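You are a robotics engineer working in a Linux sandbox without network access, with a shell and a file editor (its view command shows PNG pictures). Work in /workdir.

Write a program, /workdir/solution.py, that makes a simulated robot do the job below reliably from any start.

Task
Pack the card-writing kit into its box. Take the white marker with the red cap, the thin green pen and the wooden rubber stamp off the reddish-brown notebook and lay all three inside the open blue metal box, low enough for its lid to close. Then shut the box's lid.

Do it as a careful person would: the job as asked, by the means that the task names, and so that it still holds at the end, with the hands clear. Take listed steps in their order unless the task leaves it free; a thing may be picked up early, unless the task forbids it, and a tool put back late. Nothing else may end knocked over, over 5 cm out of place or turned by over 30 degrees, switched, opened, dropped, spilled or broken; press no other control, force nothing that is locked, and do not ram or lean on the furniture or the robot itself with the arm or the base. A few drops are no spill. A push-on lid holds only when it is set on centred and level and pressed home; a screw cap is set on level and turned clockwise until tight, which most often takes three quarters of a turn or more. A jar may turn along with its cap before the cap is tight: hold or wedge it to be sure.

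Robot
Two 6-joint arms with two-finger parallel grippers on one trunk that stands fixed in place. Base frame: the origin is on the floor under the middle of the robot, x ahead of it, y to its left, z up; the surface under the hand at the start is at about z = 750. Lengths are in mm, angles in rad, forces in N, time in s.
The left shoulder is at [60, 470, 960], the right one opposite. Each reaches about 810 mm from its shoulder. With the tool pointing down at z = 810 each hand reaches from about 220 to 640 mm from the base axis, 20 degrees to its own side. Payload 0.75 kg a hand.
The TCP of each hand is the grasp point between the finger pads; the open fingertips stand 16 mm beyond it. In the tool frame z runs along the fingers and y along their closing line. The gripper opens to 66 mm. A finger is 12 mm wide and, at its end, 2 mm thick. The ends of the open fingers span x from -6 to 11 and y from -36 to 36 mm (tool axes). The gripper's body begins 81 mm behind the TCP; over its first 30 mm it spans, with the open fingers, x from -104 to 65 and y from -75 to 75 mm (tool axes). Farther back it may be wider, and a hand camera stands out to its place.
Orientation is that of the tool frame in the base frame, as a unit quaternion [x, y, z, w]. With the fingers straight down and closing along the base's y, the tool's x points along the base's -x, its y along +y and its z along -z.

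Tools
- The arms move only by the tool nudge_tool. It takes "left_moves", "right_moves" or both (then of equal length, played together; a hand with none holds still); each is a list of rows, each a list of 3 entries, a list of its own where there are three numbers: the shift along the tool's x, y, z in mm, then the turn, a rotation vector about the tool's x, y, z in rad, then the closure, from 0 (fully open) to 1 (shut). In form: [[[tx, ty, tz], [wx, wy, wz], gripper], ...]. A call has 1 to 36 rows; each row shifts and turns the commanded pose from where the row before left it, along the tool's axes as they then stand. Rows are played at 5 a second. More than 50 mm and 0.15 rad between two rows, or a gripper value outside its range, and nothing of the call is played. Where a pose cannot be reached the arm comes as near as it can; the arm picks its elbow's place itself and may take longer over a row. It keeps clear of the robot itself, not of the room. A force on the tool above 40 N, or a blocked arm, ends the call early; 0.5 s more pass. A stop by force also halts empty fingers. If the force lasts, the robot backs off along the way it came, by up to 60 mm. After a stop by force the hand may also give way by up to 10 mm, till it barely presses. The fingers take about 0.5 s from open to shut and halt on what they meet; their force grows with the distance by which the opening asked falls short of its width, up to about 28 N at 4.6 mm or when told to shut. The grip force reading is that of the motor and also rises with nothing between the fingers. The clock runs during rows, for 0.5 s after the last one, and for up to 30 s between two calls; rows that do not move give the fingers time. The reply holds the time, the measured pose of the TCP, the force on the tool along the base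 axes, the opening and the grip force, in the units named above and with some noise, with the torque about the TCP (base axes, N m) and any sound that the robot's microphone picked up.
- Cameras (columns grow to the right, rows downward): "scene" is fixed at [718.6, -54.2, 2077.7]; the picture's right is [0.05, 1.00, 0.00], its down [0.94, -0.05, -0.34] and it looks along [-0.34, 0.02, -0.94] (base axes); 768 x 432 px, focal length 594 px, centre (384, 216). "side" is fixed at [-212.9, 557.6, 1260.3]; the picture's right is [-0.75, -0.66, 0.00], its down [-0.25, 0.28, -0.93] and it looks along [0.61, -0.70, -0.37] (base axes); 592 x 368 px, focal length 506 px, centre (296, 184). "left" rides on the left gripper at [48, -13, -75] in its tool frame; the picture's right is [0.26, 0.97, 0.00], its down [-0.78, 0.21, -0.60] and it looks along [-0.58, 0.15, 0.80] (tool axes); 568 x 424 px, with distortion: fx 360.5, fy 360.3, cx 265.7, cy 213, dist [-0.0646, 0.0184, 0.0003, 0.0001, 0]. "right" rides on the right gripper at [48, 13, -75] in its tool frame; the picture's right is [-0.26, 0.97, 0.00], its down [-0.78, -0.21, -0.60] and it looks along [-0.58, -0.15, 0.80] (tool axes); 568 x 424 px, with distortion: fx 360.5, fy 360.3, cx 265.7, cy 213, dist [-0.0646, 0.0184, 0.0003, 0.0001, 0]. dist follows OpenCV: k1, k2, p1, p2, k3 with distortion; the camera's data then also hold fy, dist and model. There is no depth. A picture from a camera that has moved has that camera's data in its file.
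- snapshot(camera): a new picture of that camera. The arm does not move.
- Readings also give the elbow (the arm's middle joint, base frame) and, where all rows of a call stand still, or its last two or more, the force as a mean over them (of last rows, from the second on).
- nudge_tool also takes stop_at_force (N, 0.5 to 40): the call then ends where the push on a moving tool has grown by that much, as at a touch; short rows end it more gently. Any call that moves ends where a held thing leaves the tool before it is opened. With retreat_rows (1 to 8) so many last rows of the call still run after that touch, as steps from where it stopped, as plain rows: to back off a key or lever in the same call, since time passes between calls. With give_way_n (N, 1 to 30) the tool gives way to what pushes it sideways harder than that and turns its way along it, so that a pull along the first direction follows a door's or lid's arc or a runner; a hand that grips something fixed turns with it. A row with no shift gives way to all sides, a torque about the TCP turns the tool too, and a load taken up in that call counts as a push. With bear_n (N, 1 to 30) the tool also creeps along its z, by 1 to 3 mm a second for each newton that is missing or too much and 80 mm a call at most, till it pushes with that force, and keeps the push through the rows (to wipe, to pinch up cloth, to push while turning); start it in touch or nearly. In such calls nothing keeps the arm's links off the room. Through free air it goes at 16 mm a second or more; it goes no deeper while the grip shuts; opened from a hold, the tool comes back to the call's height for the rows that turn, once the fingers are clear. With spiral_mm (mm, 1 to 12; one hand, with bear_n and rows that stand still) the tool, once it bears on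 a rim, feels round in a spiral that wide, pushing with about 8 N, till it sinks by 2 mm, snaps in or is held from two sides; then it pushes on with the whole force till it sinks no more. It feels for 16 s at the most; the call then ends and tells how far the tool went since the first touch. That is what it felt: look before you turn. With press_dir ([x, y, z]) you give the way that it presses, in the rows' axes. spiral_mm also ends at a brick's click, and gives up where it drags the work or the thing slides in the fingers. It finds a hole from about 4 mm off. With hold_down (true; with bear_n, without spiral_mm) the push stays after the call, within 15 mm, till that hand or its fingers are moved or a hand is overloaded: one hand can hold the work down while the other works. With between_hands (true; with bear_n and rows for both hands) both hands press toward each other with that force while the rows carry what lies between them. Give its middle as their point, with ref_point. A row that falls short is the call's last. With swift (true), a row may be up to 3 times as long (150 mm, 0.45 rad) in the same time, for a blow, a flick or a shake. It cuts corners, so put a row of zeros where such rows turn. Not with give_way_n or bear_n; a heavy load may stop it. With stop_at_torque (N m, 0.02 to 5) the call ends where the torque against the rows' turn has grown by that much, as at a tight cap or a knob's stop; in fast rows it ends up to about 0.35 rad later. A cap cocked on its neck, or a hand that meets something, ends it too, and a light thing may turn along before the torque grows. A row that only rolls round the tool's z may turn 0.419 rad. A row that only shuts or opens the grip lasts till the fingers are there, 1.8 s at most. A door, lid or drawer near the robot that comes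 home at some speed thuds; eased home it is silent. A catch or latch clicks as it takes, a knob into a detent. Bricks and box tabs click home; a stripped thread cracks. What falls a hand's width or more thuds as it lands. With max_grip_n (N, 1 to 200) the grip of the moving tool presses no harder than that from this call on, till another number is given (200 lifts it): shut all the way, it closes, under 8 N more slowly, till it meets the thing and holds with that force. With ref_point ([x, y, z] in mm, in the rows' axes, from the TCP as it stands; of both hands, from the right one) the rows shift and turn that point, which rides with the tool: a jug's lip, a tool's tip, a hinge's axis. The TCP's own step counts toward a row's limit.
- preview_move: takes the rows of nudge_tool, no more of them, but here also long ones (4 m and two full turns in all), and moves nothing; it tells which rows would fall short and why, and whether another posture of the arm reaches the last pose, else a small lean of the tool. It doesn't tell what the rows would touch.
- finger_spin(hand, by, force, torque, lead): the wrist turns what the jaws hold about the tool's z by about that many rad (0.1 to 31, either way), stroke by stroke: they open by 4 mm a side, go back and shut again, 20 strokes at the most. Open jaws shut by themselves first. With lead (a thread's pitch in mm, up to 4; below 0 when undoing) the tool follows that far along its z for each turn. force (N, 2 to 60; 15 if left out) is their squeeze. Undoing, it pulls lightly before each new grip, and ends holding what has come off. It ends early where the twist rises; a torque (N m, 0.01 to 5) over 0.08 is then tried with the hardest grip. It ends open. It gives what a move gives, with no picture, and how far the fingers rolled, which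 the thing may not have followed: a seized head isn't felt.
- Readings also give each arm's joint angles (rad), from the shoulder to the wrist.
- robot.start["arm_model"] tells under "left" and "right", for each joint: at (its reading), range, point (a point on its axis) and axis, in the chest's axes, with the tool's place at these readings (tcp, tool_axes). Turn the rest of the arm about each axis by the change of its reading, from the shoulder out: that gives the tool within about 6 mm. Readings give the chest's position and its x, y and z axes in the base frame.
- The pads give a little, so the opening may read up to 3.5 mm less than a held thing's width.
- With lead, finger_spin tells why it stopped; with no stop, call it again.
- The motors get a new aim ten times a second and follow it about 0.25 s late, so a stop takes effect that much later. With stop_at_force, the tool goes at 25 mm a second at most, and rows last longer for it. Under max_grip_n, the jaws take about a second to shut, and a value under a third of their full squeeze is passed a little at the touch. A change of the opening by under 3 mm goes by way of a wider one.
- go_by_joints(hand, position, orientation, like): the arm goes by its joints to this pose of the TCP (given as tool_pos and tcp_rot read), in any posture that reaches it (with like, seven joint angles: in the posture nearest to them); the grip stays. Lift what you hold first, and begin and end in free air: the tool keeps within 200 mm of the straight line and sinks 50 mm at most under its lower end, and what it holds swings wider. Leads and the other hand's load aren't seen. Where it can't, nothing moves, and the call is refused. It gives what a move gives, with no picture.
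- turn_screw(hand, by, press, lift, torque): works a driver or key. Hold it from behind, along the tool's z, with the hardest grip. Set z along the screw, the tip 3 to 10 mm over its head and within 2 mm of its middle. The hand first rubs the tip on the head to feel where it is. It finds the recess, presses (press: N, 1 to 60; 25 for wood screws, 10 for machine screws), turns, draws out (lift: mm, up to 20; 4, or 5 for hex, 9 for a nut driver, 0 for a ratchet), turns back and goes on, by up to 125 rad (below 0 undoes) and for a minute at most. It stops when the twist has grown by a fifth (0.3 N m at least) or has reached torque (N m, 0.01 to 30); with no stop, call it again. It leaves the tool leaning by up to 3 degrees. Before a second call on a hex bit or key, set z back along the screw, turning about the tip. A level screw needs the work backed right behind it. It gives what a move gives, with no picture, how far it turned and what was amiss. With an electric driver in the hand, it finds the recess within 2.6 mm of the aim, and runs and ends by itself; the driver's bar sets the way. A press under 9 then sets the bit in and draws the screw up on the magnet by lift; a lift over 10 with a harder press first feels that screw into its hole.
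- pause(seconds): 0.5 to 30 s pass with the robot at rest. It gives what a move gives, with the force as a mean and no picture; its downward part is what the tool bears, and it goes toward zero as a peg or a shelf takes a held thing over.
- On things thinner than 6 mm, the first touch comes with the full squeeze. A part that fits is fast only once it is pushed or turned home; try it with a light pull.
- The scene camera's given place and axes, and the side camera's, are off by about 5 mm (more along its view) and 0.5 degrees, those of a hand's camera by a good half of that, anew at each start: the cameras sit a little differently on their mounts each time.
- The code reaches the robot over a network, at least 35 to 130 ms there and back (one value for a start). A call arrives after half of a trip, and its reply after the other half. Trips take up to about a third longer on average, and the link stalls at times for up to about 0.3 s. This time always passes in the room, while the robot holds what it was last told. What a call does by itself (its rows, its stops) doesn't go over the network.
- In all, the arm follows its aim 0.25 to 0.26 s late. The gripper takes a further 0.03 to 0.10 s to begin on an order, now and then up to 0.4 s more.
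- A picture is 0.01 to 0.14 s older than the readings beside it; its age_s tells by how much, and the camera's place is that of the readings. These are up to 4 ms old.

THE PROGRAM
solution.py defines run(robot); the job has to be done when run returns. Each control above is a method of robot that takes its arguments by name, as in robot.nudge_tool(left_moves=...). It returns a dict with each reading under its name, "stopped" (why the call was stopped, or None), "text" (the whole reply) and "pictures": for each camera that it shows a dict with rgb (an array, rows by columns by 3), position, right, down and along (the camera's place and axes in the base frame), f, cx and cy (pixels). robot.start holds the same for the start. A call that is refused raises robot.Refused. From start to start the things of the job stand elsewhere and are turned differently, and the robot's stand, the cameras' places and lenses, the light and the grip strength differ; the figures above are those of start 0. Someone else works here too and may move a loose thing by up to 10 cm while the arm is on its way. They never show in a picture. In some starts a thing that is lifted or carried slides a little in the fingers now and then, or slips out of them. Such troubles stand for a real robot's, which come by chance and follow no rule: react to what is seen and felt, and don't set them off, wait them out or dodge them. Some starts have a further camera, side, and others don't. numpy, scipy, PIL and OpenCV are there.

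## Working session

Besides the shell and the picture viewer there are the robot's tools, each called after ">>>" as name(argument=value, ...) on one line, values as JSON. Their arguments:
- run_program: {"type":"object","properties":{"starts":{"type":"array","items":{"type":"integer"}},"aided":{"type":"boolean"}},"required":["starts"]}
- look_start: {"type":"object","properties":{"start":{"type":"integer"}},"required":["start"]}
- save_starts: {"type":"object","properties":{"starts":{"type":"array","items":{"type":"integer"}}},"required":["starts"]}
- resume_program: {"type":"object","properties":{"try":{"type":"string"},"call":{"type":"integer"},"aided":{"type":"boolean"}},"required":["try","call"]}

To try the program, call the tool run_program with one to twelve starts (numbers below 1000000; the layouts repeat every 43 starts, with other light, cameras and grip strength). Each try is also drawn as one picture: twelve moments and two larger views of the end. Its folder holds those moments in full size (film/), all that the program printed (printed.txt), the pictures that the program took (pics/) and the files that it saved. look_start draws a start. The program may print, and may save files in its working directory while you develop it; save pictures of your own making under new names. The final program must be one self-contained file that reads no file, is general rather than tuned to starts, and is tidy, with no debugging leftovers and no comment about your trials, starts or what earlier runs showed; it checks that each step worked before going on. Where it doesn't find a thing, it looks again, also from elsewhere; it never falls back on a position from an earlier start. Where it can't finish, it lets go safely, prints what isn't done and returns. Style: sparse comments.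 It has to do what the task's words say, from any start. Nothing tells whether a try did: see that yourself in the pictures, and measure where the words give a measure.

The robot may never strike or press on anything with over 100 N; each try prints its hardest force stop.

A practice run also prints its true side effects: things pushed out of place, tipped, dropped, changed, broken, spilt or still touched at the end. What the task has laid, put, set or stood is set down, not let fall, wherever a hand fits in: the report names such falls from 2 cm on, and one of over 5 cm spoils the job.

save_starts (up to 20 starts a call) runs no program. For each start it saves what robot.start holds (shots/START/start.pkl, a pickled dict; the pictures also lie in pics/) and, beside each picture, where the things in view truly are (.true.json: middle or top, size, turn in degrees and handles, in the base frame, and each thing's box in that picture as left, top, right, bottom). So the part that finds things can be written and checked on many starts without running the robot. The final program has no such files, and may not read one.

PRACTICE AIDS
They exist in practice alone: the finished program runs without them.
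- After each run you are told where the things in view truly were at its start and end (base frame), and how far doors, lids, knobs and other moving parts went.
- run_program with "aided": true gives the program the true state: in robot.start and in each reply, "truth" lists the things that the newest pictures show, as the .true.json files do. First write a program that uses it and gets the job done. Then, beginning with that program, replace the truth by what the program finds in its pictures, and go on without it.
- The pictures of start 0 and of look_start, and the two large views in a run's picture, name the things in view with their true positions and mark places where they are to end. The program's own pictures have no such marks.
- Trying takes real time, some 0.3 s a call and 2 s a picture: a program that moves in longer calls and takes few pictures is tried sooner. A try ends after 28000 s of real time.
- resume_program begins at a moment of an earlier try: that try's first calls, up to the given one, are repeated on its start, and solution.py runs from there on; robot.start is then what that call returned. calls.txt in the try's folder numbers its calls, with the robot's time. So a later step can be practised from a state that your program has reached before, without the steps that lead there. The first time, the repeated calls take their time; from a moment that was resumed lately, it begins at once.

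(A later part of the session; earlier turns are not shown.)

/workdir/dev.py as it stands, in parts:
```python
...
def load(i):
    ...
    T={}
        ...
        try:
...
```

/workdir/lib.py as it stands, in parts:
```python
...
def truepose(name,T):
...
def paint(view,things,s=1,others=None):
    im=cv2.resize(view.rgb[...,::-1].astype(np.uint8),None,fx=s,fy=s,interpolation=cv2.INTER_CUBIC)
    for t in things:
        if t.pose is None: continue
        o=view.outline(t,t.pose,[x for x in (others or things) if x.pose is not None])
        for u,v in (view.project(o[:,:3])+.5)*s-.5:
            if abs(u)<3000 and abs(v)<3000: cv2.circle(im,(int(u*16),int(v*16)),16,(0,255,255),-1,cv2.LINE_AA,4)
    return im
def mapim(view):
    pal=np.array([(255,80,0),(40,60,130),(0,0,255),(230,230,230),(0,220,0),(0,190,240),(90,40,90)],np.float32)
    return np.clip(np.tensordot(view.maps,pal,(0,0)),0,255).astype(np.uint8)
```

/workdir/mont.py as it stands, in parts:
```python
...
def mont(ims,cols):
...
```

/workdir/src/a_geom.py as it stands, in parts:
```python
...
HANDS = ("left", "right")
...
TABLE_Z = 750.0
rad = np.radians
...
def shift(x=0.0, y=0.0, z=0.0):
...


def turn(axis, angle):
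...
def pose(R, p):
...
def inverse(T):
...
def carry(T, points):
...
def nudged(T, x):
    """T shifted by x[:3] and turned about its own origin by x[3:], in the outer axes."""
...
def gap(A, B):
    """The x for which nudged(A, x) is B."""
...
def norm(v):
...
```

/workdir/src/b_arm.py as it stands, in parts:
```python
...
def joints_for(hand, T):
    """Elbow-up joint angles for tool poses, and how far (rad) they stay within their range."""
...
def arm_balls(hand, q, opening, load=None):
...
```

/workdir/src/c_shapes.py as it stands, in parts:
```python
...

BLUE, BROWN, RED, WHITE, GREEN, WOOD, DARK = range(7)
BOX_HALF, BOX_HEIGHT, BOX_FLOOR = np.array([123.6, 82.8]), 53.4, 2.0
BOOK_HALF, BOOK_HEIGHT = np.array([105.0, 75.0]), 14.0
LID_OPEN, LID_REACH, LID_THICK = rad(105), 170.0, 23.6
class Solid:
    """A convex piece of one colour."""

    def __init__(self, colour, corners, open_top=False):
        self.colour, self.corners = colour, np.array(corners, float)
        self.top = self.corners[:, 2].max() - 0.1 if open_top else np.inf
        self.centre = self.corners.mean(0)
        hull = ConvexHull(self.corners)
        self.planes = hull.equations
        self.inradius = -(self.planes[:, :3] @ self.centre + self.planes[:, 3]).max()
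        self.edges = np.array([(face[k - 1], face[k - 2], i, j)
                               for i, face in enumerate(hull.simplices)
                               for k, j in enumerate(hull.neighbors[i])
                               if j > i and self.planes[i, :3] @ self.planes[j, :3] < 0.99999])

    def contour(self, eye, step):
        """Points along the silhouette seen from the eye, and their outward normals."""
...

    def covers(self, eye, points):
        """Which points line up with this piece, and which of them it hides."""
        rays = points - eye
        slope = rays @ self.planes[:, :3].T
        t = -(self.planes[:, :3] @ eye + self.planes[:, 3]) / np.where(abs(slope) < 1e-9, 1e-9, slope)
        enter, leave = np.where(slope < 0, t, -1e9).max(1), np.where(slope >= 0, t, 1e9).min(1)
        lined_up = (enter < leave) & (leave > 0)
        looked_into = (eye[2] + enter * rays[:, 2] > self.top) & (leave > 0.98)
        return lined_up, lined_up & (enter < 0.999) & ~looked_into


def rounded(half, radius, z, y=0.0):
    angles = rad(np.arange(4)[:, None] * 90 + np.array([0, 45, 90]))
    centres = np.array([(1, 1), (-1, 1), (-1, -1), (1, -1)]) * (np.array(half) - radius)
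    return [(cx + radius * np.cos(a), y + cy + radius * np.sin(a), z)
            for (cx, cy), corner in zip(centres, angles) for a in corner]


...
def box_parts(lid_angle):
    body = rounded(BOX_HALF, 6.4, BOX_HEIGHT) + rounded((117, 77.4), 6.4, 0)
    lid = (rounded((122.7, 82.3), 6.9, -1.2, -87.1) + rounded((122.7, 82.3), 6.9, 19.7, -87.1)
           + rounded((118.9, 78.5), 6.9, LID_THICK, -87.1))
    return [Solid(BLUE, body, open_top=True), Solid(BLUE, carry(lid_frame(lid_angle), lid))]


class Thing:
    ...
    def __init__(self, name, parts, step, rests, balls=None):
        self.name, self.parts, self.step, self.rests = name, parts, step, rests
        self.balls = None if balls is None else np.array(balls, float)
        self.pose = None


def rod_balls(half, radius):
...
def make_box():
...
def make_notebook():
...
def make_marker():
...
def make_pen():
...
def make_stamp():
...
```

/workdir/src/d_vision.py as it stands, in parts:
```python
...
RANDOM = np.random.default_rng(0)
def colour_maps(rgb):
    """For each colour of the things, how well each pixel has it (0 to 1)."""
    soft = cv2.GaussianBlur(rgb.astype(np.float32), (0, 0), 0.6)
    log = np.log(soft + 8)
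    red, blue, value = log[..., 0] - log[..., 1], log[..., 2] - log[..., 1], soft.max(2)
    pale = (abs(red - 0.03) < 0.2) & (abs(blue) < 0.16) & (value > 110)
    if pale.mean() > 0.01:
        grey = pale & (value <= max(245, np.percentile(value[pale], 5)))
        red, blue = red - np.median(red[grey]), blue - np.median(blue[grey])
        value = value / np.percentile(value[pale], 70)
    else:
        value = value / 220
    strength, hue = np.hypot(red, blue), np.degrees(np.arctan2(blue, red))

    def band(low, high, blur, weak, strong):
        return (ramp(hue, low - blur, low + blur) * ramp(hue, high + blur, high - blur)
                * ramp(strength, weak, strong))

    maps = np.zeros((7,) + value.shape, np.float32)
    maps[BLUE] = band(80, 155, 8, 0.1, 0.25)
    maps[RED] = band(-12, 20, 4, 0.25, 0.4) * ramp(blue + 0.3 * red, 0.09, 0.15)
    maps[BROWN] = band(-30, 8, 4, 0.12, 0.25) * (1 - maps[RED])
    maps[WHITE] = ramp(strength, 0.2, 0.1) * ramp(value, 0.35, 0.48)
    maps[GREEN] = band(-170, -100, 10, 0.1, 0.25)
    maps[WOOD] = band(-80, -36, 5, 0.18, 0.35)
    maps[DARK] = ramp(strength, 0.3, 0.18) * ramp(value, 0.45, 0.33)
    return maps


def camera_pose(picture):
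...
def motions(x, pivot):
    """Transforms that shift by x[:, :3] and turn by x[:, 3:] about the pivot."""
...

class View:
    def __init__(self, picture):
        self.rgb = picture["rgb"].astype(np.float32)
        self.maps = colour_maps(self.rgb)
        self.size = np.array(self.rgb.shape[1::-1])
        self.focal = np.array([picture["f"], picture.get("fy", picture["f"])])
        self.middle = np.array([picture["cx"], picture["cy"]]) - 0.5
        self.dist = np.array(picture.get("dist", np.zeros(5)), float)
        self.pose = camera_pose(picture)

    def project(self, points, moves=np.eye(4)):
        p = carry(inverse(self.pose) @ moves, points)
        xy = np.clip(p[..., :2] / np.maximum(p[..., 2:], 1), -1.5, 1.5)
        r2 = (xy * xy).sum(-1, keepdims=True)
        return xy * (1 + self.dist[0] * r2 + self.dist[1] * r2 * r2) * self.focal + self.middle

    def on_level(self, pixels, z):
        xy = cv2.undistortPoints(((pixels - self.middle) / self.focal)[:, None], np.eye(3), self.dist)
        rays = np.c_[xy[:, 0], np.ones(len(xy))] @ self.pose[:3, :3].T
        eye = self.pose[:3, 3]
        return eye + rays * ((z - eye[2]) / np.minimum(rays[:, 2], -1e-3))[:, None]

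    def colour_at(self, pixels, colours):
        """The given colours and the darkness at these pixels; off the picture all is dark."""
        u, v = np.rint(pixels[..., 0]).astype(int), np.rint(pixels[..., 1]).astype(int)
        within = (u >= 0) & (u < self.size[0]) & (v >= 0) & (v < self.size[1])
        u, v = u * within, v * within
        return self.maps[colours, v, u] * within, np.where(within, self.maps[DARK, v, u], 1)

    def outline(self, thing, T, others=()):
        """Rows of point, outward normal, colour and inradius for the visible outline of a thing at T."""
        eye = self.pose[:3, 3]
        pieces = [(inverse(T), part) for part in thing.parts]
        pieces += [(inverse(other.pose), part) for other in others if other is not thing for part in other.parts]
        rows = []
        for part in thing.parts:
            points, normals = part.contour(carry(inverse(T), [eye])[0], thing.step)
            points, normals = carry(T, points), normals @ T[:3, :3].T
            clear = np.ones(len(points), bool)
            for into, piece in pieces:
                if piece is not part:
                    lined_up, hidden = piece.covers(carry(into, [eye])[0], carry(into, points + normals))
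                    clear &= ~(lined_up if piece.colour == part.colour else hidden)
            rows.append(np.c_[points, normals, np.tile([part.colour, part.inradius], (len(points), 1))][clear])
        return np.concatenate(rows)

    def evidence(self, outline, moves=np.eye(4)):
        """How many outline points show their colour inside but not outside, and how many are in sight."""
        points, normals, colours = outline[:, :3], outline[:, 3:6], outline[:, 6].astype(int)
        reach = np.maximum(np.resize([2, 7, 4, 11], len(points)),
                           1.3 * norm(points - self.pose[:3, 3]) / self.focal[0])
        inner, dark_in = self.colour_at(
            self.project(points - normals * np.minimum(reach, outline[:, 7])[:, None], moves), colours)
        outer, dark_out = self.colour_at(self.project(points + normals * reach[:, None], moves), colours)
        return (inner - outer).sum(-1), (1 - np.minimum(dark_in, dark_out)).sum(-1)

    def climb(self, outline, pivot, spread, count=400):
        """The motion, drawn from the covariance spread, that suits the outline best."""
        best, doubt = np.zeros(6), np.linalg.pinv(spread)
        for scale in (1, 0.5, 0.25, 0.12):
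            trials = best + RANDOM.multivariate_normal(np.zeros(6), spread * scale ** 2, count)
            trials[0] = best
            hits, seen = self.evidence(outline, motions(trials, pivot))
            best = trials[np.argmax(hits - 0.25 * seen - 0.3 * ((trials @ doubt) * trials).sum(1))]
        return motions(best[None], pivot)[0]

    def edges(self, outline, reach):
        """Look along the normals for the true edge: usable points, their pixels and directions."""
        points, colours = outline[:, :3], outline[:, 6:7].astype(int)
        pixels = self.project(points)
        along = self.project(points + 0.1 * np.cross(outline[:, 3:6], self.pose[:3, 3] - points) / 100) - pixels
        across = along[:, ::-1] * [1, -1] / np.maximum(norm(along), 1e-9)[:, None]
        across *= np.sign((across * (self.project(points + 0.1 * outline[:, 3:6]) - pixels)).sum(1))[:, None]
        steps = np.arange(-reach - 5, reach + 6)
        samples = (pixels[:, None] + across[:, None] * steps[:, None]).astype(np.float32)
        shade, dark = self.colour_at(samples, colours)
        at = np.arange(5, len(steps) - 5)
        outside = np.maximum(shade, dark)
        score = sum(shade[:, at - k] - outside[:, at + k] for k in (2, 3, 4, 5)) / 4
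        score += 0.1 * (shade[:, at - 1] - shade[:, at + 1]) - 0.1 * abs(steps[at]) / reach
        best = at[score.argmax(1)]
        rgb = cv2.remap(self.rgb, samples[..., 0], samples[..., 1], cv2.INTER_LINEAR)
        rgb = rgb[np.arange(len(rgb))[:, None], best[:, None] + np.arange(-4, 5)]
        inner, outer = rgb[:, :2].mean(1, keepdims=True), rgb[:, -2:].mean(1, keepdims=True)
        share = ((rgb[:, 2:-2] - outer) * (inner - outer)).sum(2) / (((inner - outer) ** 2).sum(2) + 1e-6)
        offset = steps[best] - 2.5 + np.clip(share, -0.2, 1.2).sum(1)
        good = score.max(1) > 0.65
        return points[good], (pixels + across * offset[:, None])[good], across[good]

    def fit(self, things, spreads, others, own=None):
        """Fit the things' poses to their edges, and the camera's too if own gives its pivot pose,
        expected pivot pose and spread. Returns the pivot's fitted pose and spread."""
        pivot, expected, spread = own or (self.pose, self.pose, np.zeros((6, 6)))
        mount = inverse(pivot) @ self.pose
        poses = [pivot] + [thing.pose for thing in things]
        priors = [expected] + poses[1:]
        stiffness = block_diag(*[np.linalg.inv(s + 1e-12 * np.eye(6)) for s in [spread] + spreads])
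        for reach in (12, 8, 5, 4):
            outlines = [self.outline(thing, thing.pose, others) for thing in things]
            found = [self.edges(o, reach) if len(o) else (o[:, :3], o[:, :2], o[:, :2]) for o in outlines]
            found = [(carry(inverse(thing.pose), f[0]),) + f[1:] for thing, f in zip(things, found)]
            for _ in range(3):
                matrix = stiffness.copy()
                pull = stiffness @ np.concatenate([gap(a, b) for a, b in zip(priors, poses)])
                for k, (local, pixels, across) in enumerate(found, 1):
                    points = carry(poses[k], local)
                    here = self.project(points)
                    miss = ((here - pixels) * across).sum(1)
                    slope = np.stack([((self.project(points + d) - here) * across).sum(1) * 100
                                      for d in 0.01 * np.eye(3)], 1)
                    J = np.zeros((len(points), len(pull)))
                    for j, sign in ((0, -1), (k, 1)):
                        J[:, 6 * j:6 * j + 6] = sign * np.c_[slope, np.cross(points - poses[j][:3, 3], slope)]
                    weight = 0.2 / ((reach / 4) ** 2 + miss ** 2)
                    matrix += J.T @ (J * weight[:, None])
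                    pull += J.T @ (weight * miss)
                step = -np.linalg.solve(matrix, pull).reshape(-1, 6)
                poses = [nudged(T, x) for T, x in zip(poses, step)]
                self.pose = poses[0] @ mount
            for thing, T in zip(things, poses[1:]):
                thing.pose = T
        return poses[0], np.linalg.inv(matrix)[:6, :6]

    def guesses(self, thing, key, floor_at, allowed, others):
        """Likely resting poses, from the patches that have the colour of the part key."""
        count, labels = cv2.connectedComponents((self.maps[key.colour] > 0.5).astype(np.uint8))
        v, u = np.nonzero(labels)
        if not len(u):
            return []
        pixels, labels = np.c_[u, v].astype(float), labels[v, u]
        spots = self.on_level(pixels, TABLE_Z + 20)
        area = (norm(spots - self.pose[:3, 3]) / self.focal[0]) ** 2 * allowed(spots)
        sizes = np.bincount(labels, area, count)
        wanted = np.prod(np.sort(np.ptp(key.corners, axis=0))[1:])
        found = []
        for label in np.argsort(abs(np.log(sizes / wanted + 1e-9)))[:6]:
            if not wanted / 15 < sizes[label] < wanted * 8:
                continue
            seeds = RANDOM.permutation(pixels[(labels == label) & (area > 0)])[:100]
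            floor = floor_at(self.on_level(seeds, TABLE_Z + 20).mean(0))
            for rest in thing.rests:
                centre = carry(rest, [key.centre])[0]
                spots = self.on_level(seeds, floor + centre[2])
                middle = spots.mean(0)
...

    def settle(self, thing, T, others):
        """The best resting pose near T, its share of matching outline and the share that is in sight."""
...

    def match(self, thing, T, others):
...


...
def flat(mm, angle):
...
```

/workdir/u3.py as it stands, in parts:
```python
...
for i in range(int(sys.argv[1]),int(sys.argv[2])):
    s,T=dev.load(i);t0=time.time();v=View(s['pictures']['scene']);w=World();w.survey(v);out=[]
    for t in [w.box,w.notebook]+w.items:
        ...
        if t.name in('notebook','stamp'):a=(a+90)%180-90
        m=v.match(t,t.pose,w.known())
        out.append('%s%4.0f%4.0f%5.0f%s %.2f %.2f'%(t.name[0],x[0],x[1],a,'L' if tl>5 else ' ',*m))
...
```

```bash
cd /workdir; cat > u4.py <<'E'
from lib import *
ims=[]
for i in (1,8,38):
    s,T=dev.load(i);v=View(s['pictures']['scene']);b=make_box();b.pose=truepose('box',T)
    b.pose=v.settle(b,b.pose,[])[0];v.fit([b],[flat(5,.05)],[b]);print(v.match(b,b.pose,[]))
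    u,w=v.project(b.pose[None,:3,3]+[0,0,80])[0].astype(int);sl=np.s_[max(w-90,0)*3:(w+90)*3,(u-90)*3:(u+90)*3]
    ims+=[paint(v,[b],3)[sl]];v.rgb=mapim(v)[...,::-1];ims+=[paint(v,[b],3)[sl]]
cv2.imwrite('v/a.png',mont(ims[::2]+ims[1::2],3))
E
python3 u4.py
```

```text
(np.float32(0.734072), np.float32(1.0))
(np.float32(0.58189327), np.float32(1.0))
(np.float32(0.5655041), np.float32(0.960873))
```

View /workdir/v/a.png

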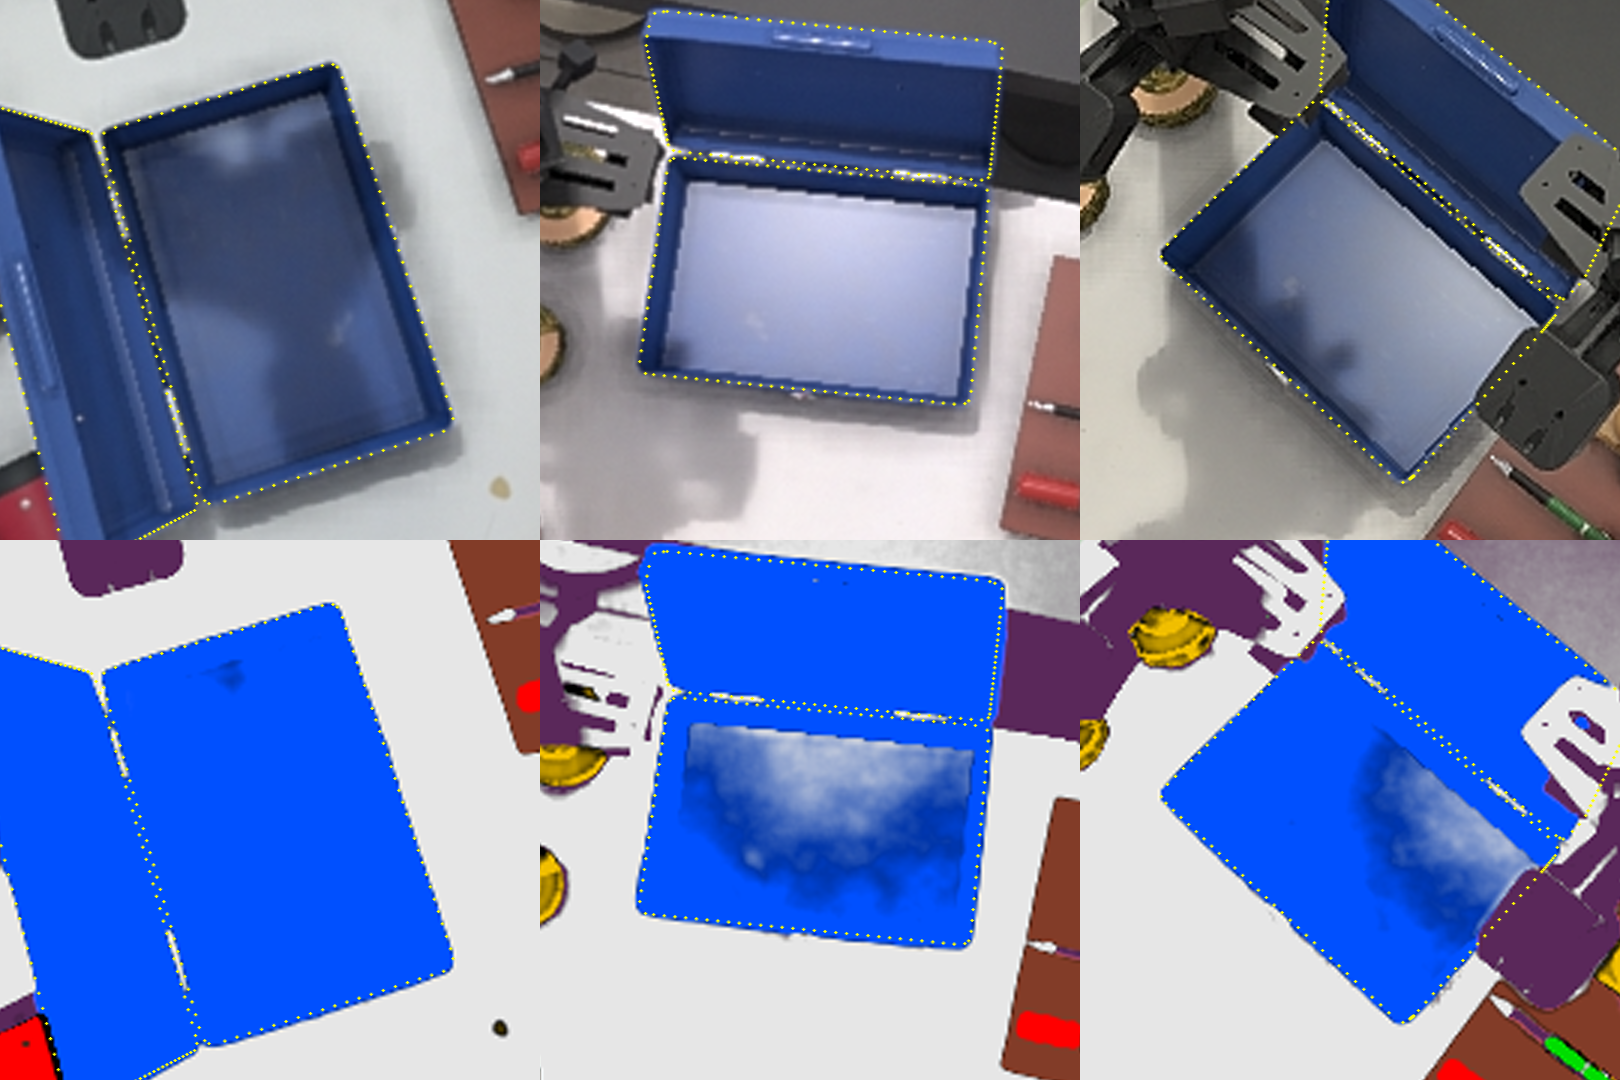

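```bash
cd /workdir; python3 - <<'E'
s=open('src/c_shapes.py').read()
s=s.replace("BLUE, BROWN, RED, WHITE, GREEN, WOOD, DARK = range(7)","BLUE, BROWN, RED, WHITE, GREEN, WOOD, DARK, ROBOT, ROBOT_OR_BOX = range(9)")
s=s.replace("def __init__(self, colour, corners, open_top=False):","def __init__(self, colour, corners):")
s=s.replace("        self.top = self.corners[:, 2].max() - 0.1 if open_top else np.inf\n","")
s=s.replace("        self.planes = hull.equations\n","        self.planes = hull.equations\n        self.faces = np.unique(self.planes.round(5), axis=0)\n        self.size = np.sort(np.ptp(self.corners, axis=0))\n")
a=s.index("    def covers(");b=s.index("def rounded(")
s=s[:a]+'''    def entry(self, eye, points):
        """At which share of the way to each point the line of sight enters the piece, or inf."""
        slope = (points - eye) @ self.faces[:, :3].T
        t = -(self.faces[:, :3] @ eye + self.faces[:, 3]) / np.where(abs(slope) < 1e-9, 1e-9, slope)
        enter, leave = np.where(slope < 0, t, -1e9).max(1), np.where(slope >= 0, t, 1e9).min(1)
        return np.where((enter < leave) & (leave > 0), enter, np.inf)


'''+s[b:]
s=s.replace("Solid(BLUE, body, open_top=True)","Solid(BLUE, body)")
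s=s.replace('''        self.pose = None

''','''        self.keys = list({part.colour: part for part in parts[::-1] if part.colour != DARK}.values())
        self.pose = None

    def spans(self, points, half):
        """Which points lie over the rectangle of these half sizes about the thing's origin."""
        if self.pose is None:
            return np.zeros(len(points), bool)
        return (abs(carry(inverse(self.pose), points)[:, :2]) < half).all(1)

''')
open('src/c_shapes.py','w').write(s)

s=open('src/d_vision.py').read()
s=s.replace("maps = np.zeros((7,) + value.shape, np.float32)","maps = np.zeros((9,) + value.shape, np.float32)")
a=s.index("class View:")
s=s[:a]+'''class View:
    """A picture, the place of its camera, and what in it is hidden by the robot or the box."""

    def __init__(self, picture, box, robot_balls=np.zeros((0, 4))):
        self.rgb, self.box = picture["rgb"].astype(np.float32), box
        self.size = np.array(self.rgb.shape[1::-1])
        self.focal = np.array([picture["f"], picture.get("fy", picture["f"])])
        self.middle = np.array([picture["cx"], picture["cy"]]) - 0.5
        self.dist = np.array(picture.get("dist", np.zeros(5)), float)
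        self.pose = camera_pose(picture)
        self.maps = colour_maps(self.rgb)
        self.maps[ROBOT] = self.maps[DARK]
        radii = (robot_balls[:, 3] + 6) / self.mm_per_pixel(robot_balls[:, :3])
        for (u, v), radius in zip(self.project(robot_balls[:, :3]), radii):
            cv2.circle(self.maps[ROBOT], (round(u), round(v)), round(radius), 1.0, -1)
        self.maps[ROBOT] *= 1 - self.maps[:WHITE].max(0)
        self.maps[ROBOT_OR_BOX] = np.maximum(self.maps[ROBOT], self.maps[BLUE])

    def mm_per_pixel(self, points):
        return norm(points - self.pose[:3, 3]) / self.focal[0]

    def project(self, points, moves=np.eye(4)):
        p = carry(inverse(self.pose) @ moves, points)
        xy = np.clip(p[..., :2] / np.maximum(p[..., 2:], 1), -1.5, 1.5)
        if self.dist.any():
            r2 = xy[..., :1] ** 2 + xy[..., 1:] ** 2
            xy = xy * (1 + r2 * (self.dist[0] + self.dist[1] * r2))
        return xy * self.focal + self.middle

    def on_level(self, pixels, z):
        xy = cv2.undistortPoints(((pixels - self.middle) / self.focal)[:, None], np.eye(3), self.dist)
        rays = np.c_[xy[:, 0], np.ones(len(xy))] @ self.pose[:3, :3].T
        eye = self.pose[:3, 3]
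        return eye + rays * ((z - eye[2]) / np.minimum(rays[:, 2], -1e-3))[:, None]

    def read(self, pixels, colours, veils):
        """How well these pixels have the colours, and how far they are veiled or off the picture."""
        u, v = np.rint(pixels[..., 0]).astype(int), np.rint(pixels[..., 1]).astype(int)
        within = (u >= 0) & (u < self.size[0]) & (v >= 0) & (v < self.size[1])
        at, flat_maps = (v * self.size[0] + u) * within, self.maps.ravel()
        shade, veil = (flat_maps[at + (k * self.size.prod()).astype(int)] for k in (colours, veils))
        return shade * within, np.where(within, veil, 1)

    def outline(self, thing, T):
        """Rows of point, outward normal, colour, veil and inradius along the outline of a thing at T."""
        eye = carry(inverse(T), self.pose[None, :3, 3])[0]
        in_front = thing is self.box or T[2, 3] > TABLE_Z + 90 or self.box.spans(T[None, :3, 3], BOX_HALF)[0]
        rows = []
        for part in thing.parts:
            points, normals = part.contour(eye, thing.step)
            clear = np.ones(len(points), bool)
            for other in thing.parts:
                if other is not part:
                    limit = np.inf if other.colour == part.colour else 0.95
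                    clear &= other.entry(eye, points + normals * thing.step ** 2 / 8) >= limit
            kind = np.tile([part.colour, ROBOT if in_front else ROBOT_OR_BOX, part.inradius], (len(points), 1))
            rows.append(np.c_[carry(T, points), normals @ T[:3, :3].T, kind][clear])
        return np.concatenate(rows)

    def evidence(self, outline, moves=np.eye(4), blur=1):
        """How many outline points have their colour inside but not outside, and how many are in sight."""
        points, normals, (colours, veils, inradius) = outline[:, :3], outline[:, 3:6], outline[:, 6:].T
        reach = np.maximum(np.resize([2, 7, 4, 11], len(points)) * blur, 1.3 * self.mm_per_pixel(points))
        inside, outside = points - normals * np.minimum(reach, inradius)[:, None], points + normals * reach[:, None]
        inner, veil_in = self.read(self.project(inside, moves), colours, veils)
        outer, veil_out = self.read(self.project(outside, moves), colours, veils)
        seen = 1 - np.where(colours == DARK, veil_out, veil_in * (1 - outer))
        return ((inner - outer) * seen).sum(-1), seen.sum(-1)

    def merit(self, outline, moves=np.eye(4), blur=1):
        hits, seen = self.evidence(outline, moves, blur)
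        return hits - 0.25 * seen

    def match(self, thing, T):
        """The share of the outline in sight that matches, and the share that is in sight."""
        outline = self.outline(thing, T)
        hits, seen = self.evidence(outline)
        return hits / max(seen, 5), seen / max(len(outline), 1)

    def climb(self, outline, pivot, spread, count=400, blur=1):
        """The motion about the pivot, drawn from the covariance spread, that suits the outline best."""
        best, doubt = np.zeros(6), np.linalg.pinv(spread)
        for scale in (1, 0.5, 0.25, 0.12):
            trials = best + RANDOM.multivariate_normal(np.zeros(6), spread * scale ** 2, count)
            trials[0] = best
            merit = self.merit(outline, motions(trials, pivot), max(1, blur * scale))
            best = trials[np.argmax(merit - 0.3 * ((trials @ doubt) * trials).sum(1))]
        return motions(best[None], pivot)[0]

    def settle(self, thing, T):
        """The best resting pose near T."""
        size = max(1.0, thing.parts[0].size[1] / 50)
        for spread, blur in ((flat(5 * size, rad(7)), size), (flat(2, rad(2)), 1)):
            T = self.climb(self.outline(thing, T), T[:3, 3], spread, 120, blur) @ T
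        return T

    def guesses(self, thing, key, floor_at, allowed):
        """Likely resting poses, from the patches that have the colour of the part key."""
        count, labels = cv2.connectedComponents((self.maps[key.colour] > 0.5).astype(np.uint8))
        v, u = np.nonzero(labels)
        if not len(u):
            return []
        pixels, labels = np.c_[u, v].astype(float), labels[v, u]
        spots = self.on_level(pixels, TABLE_Z + 20)
        area, blur = key.size[1:].prod(), max(1.0, key.size[1] / 50)
        shares = np.bincount(labels, self.mm_per_pixel(spots) ** 2 * allowed(spots), count) / area
        found = []
        for label in np.argsort(abs(np.log(shares + 1e-9)))[:4]:
            if not 0.07 < shares[label] < 6:
                continue
            seeds = RANDOM.choice(pixels[labels == label], int(70 * blur))
            floor = floor_at(self.on_level(seeds, TABLE_Z + 20).mean(0))
            for rest in thing.rests:
                centre = carry(rest, [key.centre])[0]
                spots = self.on_level(seeds, floor + centre[2])
                middle = spots.mean(0)
                moves = shift(*((spots - middle + RANDOM.normal(0, key.size[1] / 8, spots.shape))[:, :2]).T)
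                row = []
                for yaw in rad(np.arange(0, 360, 12)):
                    T = shift(*middle) @ turn("z", yaw) @ shift(*-centre) @ rest
                    merit = self.merit(self.outline(thing, T), moves, blur)
                    row.append((merit.max(), moves[merit.argmax()] @ T))
                found += [row[k - 1] for k in range(len(row)) if row[k - 2][0] < row[k - 1][0] >= row[k][0]]
        return [T for _, T in sorted(found, key=lambda pair: -pair[0])[:6]]

    def edges(self, outline, reach):
        """Look along the normals for the true edge: usable points, their pixels and directions."""
        points, normals = outline[:, :3], outline[:, 3:6]
        pixels = self.project(points)
        along = self.project(points + np.cross(normals, self.pose[:3, 3] - points) / 1000) - pixels
        across = along[:, ::-1] * [1, -1] / np.maximum(norm(along), 1e-9)[:, None]
        across *= np.sign((across * (self.project(points + 0.1 * normals) - pixels)).sum(1))[:, None]
        steps = np.arange(-reach - 5, reach + 6)
        samples = (pixels[:, None] + across[:, None] * steps[:, None]).astype(np.float32)
        shade, veil = self.read(samples, outline[:, 6:7], outline[:, 7:8])
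        at = np.arange(5, len(steps) - 5)
        score = sum(shade[:, at - k] - np.maximum(shade, veil)[:, at + k] for k in (2, 3, 4, 5)) / 4
        score += 0.1 * (shade[:, at - 1] - shade[:, at + 1]) - 0.1 * abs(steps[at]) / reach
        best = at[score.argmax(1)]
        rgb = cv2.remap(self.rgb, samples[..., 0], samples[..., 1], cv2.INTER_LINEAR)
        rgb = rgb[np.arange(len(rgb))[:, None], best[:, None] + np.arange(-4, 5)]
        inner, outer = rgb[:, :2].mean(1, keepdims=True), rgb[:, -2:].mean(1, keepdims=True)
        share = ((rgb[:, 2:-2] - outer) * (inner - outer)).sum(2) / (((inner - outer) ** 2).sum(2) + 1e-6)
        offset = steps[best] - 2.5 + np.clip(share, -0.2, 1.2).sum(1)
        good = (score.max(1) > 0.65) & (outline[:, 6] != DARK)
        return points[good], (pixels + across * offset[:, None])[good], across[good]

    def fit(self, things, spreads, carrier=None):
        """Fit the things' poses to their edges. A camera that rides on a hand is fitted too: carrier
        gives that hand's pose, expected pose and spread; its new pose and spread are returned."""
        hand, expected, spread = carrier or (self.pose, self.pose, np.zeros((6, 6)))
        mount = inverse(hand) @ self.pose
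        poses = [hand] + [thing.pose for thing in things]
        priors = [expected] + poses[1:]
        stiffness = block_diag(*[np.linalg.inv(s + 1e-12 * np.eye(6)) for s in [spread] + spreads])
        for reach in (14, 9, 5, 4):
            found = [self.edges(self.outline(thing, thing.pose), reach) for thing in things]
            found = [(carry(inverse(thing.pose), f[0]),) + f[1:] for thing, f in zip(things, found)]
            for _ in range(3):
                matrix = stiffness.copy()
                pull = stiffness @ np.concatenate([gap(a, b) for a, b in zip(priors, poses)])
                for k, (local, pixels, across) in enumerate(found, 1):
                    points = carry(poses[k], local)
                    here = self.project(points)
                    miss = ((here - pixels) * across).sum(1)
                    slope = np.stack([((self.project(points + d) - here) * across).sum(1) * 100
                                      for d in 0.01 * np.eye(3)], 1)
                    J = np.zeros((len(points), len(pull)))
                    for j, sign in ((0, -1), (k, 1)):
                        J[:, 6 * j:6 * j + 6] = sign * np.c_[slope, np.cross(points - poses[j][:3, 3], slope)]
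                    weight = 0.2 / ((reach / 4) ** 2 + miss ** 2)
                    matrix += J.T @ (J * weight[:, None])
                    pull += J.T @ (weight * miss)
                poses = [nudged(T, x) for T, x in zip(poses, -np.linalg.solve(matrix, pull).reshape(-1, 6))]
                self.pose = poses[0] @ mount
            for thing, T in zip(things, poses[1:]):
                thing.pose = T
        return poses[0], np.linalg.inv(matrix)[:6, :6]


def loose(mm, angle):
    return np.diag([mm ** 2] * 3 + [angle ** 2] * 3)


def flat(mm, angle):
    return np.diag([mm ** 2, mm ** 2, 0, 0, 0, angle ** 2])
'''
open('src/d_vision.py','w').write(s)
E
cat > src/e_world.py <<'E'

# ---------------------------------------------------------------- what lies where

class World:
    def __init__(self):
        self.box, self.notebook = make_box(), make_notebook()
        self.items = [make_marker(), make_pen(), make_stamp()]
        self.lid_angle = LID_OPEN
        self.held = set()
        self.surroundings = None

    def known(self):
        return [t for t in [self.box, self.notebook] + self.items if t.pose is not None and t not in self.held]

    def floor_at(self, point):
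        if self.box.spans([point], BOX_HALF)[0]:
            return TABLE_Z + BOX_FLOOR
        return TABLE_Z + BOOK_HEIGHT * self.notebook.spans([point], BOOK_HALF)[0]

    def in_work_area(self, points):
        return (points[:, 0] > 170) & (points[:, 0] < 720) & (abs(points[:, 1]) < 450)

    def locate(self, view, thing):
        """Confirm the thing where it was, or find it anew. False if this view doesn't show it."""
        options, hidden = [], False
        if thing.pose is not None:
            hidden = view.match(thing, thing.pose)[1] < 0.3
            if not hidden:
                options.append(view.settle(thing, thing.pose))
        if not options or view.match(thing, options[0])[0] < 0.72:
            floor_at = self.floor_at if thing in self.items else lambda point: TABLE_Z
            for key in thing.keys:
                options += [view.settle(thing, T) for T in view.guesses(thing, key, floor_at, self.in_work_area)]
        best = 0.35 if hidden else 0.1
        found = None
        for T in options:
            share, in_sight = view.match(thing, T)
            merit = (share - 0.4) * np.sqrt(in_sight) * (1 if T[2, 2] > 0.9 else 0.8)
            if merit > best and in_sight > 0.2:
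                best, found = merit, T
        if found is not None or not hidden:
            thing.pose = found
        return found is not None

    def survey(self, view):
        """Update everything from a picture of the fixed camera."""
        for thing in (self.box, self.notebook):
            if self.locate(view, thing):
                view.fit([thing], [flat(5, rad(3))])
        for item in self.items:
            if item not in self.held:
                self.locate(view, item)
E
python3 - <<'E'
s=open('/workdir/lib.py').read()
s=s.replace("view.outline(t,t.pose,[x for x in (others or things) if x.pose is not None])","view.outline(t,t.pose)").replace("np.tensordot(view.maps,","np.tensordot(view.maps[:7],")
s+='''
def readpose(r,h): return pose(Rotation.from_quat(r[h+'_tcp_rot']).as_matrix(),r[h+'_tool_pos'])
def rballs(r): return np.concatenate([arm_balls(h,joints_for(h,readpose(r,h))[0],r[h+'_grip_width']) for h in HANDS])
'''
open('/workdir/lib.py','w').write(s)
s=open('/workdir/u3.py').read()
s=s.replace("v=View(s['pictures']['scene']);w=World();","w=World();v=View(s['pictures']['scene'],w.box,rballs(s));").replace("v.match(t,t.pose,w.known())","v.match(t,t.pose)")
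open('/workdir/u3.py','w').write(s)
E
export OMP_NUM_THREADS=1 OPENBLAS_NUM_THREADS=1; (python3 u3.py 0 22 > v/o1.txt 2>&1 & python3 u3.py 22 44 > v/o2.txt 2>&1; wait); cat v/o1.txt v/o2.txt
```

```text
 0 7.2s b   2   4    0  0.92 1.00 | n   3   5   -0  0.86 0.57 | m   1   6   -0  0.90 0.78 | p   1   5   -2  0.95 0.76 | s   0   4    3  0.86 0.93
 1 6.6s b -12  -4   -0  0.96 1.00 | n -11  -5    0  0.97 1.00 | m -12  -3    0  0.90 1.00 | p -12  -4    1  0.92 1.00 | s -14  -4    3  0.99 1.00
 2 5.9s b   2  -8    0  0.94 0.81 | n   2  -6    1  0.96 0.86 | m 239-457  117  0.83 0.61 | p   2  -5   -0  0.94 1.00 | s  -2  -6    7  0.99 1.00
 3 6.4s b  -3  -2   -0  0.92 1.00 | n   1   1   -1  0.73 0.75 | m  -3  -4    0  0.95 1.00 | p   2  -3    5  0.86 0.52 | stamp none              
 4 6.6s b   9  -2    1  0.94 0.96 | n  10  -4    0  0.95 1.00 | m   7  -2   -1  0.95 1.00 | p   9  -2    1  0.95 1.00 | s   6  -4    4  0.98 1.00
 5 6.7s b   7  -3   -0  0.95 0.95 | n   8  -3    0  0.95 0.85 | m   6  -3   -0  0.90 1.00 | p   8  -5   -1  0.94 0.98 | s   5  -5   -0  0.97 0.67
 6 6.8s b  -8  -8   -1  0.98 0.93 | n  -4  -9   -1  0.95 0.64 | m  -5  -9   -2  0.82 0.47 | p  -4 -10   -2  0.95 0.41 | s  -6  -9   -2  0.97 0.53
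 7 7.0s b   8  -1    0  0.89 1.00 | n   7   3    0  0.94 0.75 | m   9   4   -0  0.93 0.87 | p   9   2   -1  0.91 0.71 | s   7   1   12  0.97 0.55
 8 6.2s b -15   3    1  0.77 1.00 | n -12   4   -0  0.95 0.89 | m -13   5   -1  0.94 1.00 | p -15   3    1  0.90 1.00 | s -15   4   -0  0.97 0.64
 9 5.5s b  14   0   -0  0.96 1.00 | n  17   3   -1  0.84 1.00 | m  15   1   -1  0.89 1.00 | p  16   2   -1  0.93 1.00 | s  15   3   -0  0.81 1.00
10 6.2s b   9  -1   -0  0.97 0.71 | n  11   3   -1  0.94 0.82 | m  12   1    1  0.94 1.00 | p  12   1   -1  0.94 0.99 | s 194 304  -79  0.70 0.85
11 5.7s b   2   4    0  0.86 0.70 | n   2  10   -0  0.90 0.69 | m   1   6   -0  0.93 1.00 | p   1   7   -0  0.97 0.63 | s  -1   6   -6  0.98 0.43
12 6.6s b   5 -10   -1  0.94 0.85 | n   8 -13    1  0.92 0.46 | m   0 -13   -6  0.71 0.45 | p   8 -12    1  0.92 0.96 | s   6 -10    4  0.98 0.70
13 5.6s b   7   5    0  0.94 0.89 | n -39   3   -0  0.73 0.84 | m   6   7   -0  0.90 1.00 | p  10   2   -1  0.91 0.99 | s   8   3    3  0.96 1.00
14 5.9s b  -2   0   -1  0.91 0.94 | n   2   2   -0  0.91 0.84 | m  -1   0    0  0.98 1.00 | p  -1   1   -1  1.00 0.57 | s  20 309   87  0.62 0.84
15 6.7s b   2  -2   -0  0.98 1.00 | n   6  -2   -1  0.83 0.62 | m   5  -1    0  0.95 0.82 | p   6  -4   -0  0.97 0.79 | s   2  -1    4  0.97 1.00
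16 6.2s b  -8  -6    0  0.95 0.73 | n  -9  -6    0  0.98 1.00 | m  -9  -5    0  0.86 1.00 | p  -9  -4   -0  0.92 1.00 | s -12  -5    3  1.00 1.00
17 6.0s b  -7  -2   -1  0.97 0.90 | n  -5  -1   -0  0.85 0.57 | m  -6  -1   -0  0.95 0.88 | p  -6  -2    1  0.94 0.79 | s -12  22   89L 0.77 0.76
18 5.6s b  -8   2    0  0.96 0.67 | n  -8   4   -0  0.94 0.86 | m  -9   2    1  0.96 1.00 | p  -8   2    0  0.93 0.99 | s  -9   2    0  0.94 1.00
19 5.8s b  -5   6    0  0.89 0.77 | n  -2   7    0  0.85 1.00 | m  -5   5    0  0.91 1.00 | p  -4   5   -0  0.93 0.99 | s  -6   6    1  0.90 1.00
20 6.5s b  -1   0    1  0.99 0.86 | n   1  -2    0  0.96 0.85 | m  -0  -1   -0  0.95 1.00 | p   1  -2   -0  0.95 1.00 | s  -2  -1    5  0.96 0.77
21 5.3s b  -8   3   -0  0.99 1.00 | n  -7   3   -0  0.98 1.00 | m  -7   4    0  0.96 1.00 | p  -7   4   -1  0.93 0.99 | s  -9   4    4  0.99 1.00
22 6.9s b   2  -2   -0  0.91 0.82 | n   4  -2   -0  0.98 0.88 | m   2   0   -0  0.96 1.00 | p   3  -2    0  0.92 0.99 | s   1  -3    2  0.99 0.85
23 7.2s b  -2   6   -1  0.96 0.72 | n   0   8   -0  0.96 0.70 | m   1   9    0  0.84 0.78 | p   2   8   -2  0.94 0.77 | s   1   8   -2  0.97 1.00
24 5.7s b   6 -24   -0  0.90 0.85 | n   8 -22   -0  0.95 0.98 | m   7 -23    0  0.94 1.00 | p   7 -22    1  0.95 0.99 | s   4 -24   -2  0.79 1.00
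25 6.7s b  16   8    1  0.99 0.99 | n  17   7    0  0.94 0.82 | m  16   8    1  0.95 0.84 | p  16   7    1  0.95 1.00 | s  15   7    2  0.96 1.00
26 6.4s b   6   3   -1  0.94 0.86 | n   8   3    0  0.98 1.00 | m   9   3   -0  0.97 1.00 | p   9   3   -1  0.95 1.00 | s   6   3    2  0.96 1.00
27 6.7s b   2   5    1  0.94 0.90 | n   0   6    1  0.77 0.34 | m  -1   8    0  0.85 0.68 | p  -0   6   -1  0.91 0.52 | s  -5   4   -1  1.00 0.50
28 6.5s b  -0  -1   -0  0.95 0.88 | n   2  -2   -0  0.87 0.56 | m   2  -1   -1  0.93 1.00 | p   3  -2   -1  0.92 1.00 | s   3  -2   -1  0.99 0.33
29 6.8s b  14   1    0  0.91 0.76 | n  19   0   -0  0.89 0.84 | m  17  -2    0  0.97 1.00 | p  18  -1   -0  0.93 0.99 | s  16  -2    4  0.98 0.44
30 6.7s b   6  -5   -0  0.95 1.00 | n   6  -5   -0  0.96 0.89 | m   6  -3    0  0.86 1.00 | p   8  -2   -1  0.95 1.00 | s   8  -3   -3  1.00 1.00
31 6.3s b   4   7   -0  0.88 0.78 | n   7   6    0  0.96 0.84 | m   6   7    1  0.94 1.00 | p 284  74  125  0.89 0.22 | s   1   8    9  0.96 0.46
32 5.6s b  -4   1    0  0.99 0.96 | n  -2   3    0  0.94 0.57 | m  -2   2    0  0.95 0.87 | p  -1   2   -1  0.95 0.78 | s  -5   3   -3  0.97 0.29
33 6.5s b   5   3   -1  0.92 0.91 | n   7   2   -0  0.95 1.00 | m   6   2   -1  0.97 1.00 | p   7   2   -0  0.93 1.00 | s   5   2    1  0.98 1.00
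34 6.8s b  -2  -6   -1  0.95 0.88 | n  -1  -5   -0  0.94 0.89 | m  -2  -6    0  0.97 1.00 | p  -1  -6    0  0.92 1.00 | s  -3  -6   -1  0.91 0.98
35 6.0s b  14  -3    1  0.88 0.76 | n  13  -3    0  0.92 1.00 | m  12  -1   -0  0.89 1.00 | p  12  -3    0  0.94 0.99 | s  10  -4    3  0.99 1.00
36 6.8s b   4 -12   -0  0.93 0.97 | n   2 -13    1  0.94 0.90 | m   1 -11    1  0.92 1.00 | p   2 -11   -1  0.96 0.99 | stamp none              
37 6.5s b  -9   8    0  0.96 1.00 | n  -7   8    1  0.91 0.97 | m  -8   8    1  0.95 1.00 | p  -7   8    1  0.95 0.99 | s  -9   8   -1  0.94 1.00
38 6.2s b  -1   6    0  0.93 0.73 | n   3   6   -0  0.94 0.80 | m   1   4    0  0.92 1.00 | p   3   4   -0  0.93 0.98 | s -86 451   33  0.59 1.00
39 5.0s b   3   4   -0  0.87 0.90 | n   3   5    0  0.98 1.00 | m   3   5    1  0.93 1.00 | p   4   4   -0  0.94 0.98 | s   1   5    4  0.99 1.00
40 6.7s b  -2  -1    1  0.91 0.93 | n  -1   0    1  0.92 0.60 | m  -3   2    0  0.89 1.00 | p  -3  -1   -1  0.98 0.90 | s  -5  -0    1  0.97 1.00
41 5.8s b  16   1   -0  0.84 0.92 | n  18   2   -0  0.94 0.70 | m  16   2    0  0.89 1.00 | p  17   0   -0  0.97 0.89 | s  15   1    0  0.95 0.98
42 6.4s b  -1  -4    0  0.94 0.88 | n   1  -5   -0  0.94 0.98 | m  -1  -2    1  0.93 1.00 | p   0  -3   -0  0.94 1.00 | s  -2  -5    4  0.98 0.98
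43 6.1s b   1  -1    1  0.92 0.99 | n  -1  -1    0  0.94 0.68 | m   0   1    0  0.94 0.66 | p   1   1    2  0.89 0.69 | s  -2  -3    5  0.97 0.69
```

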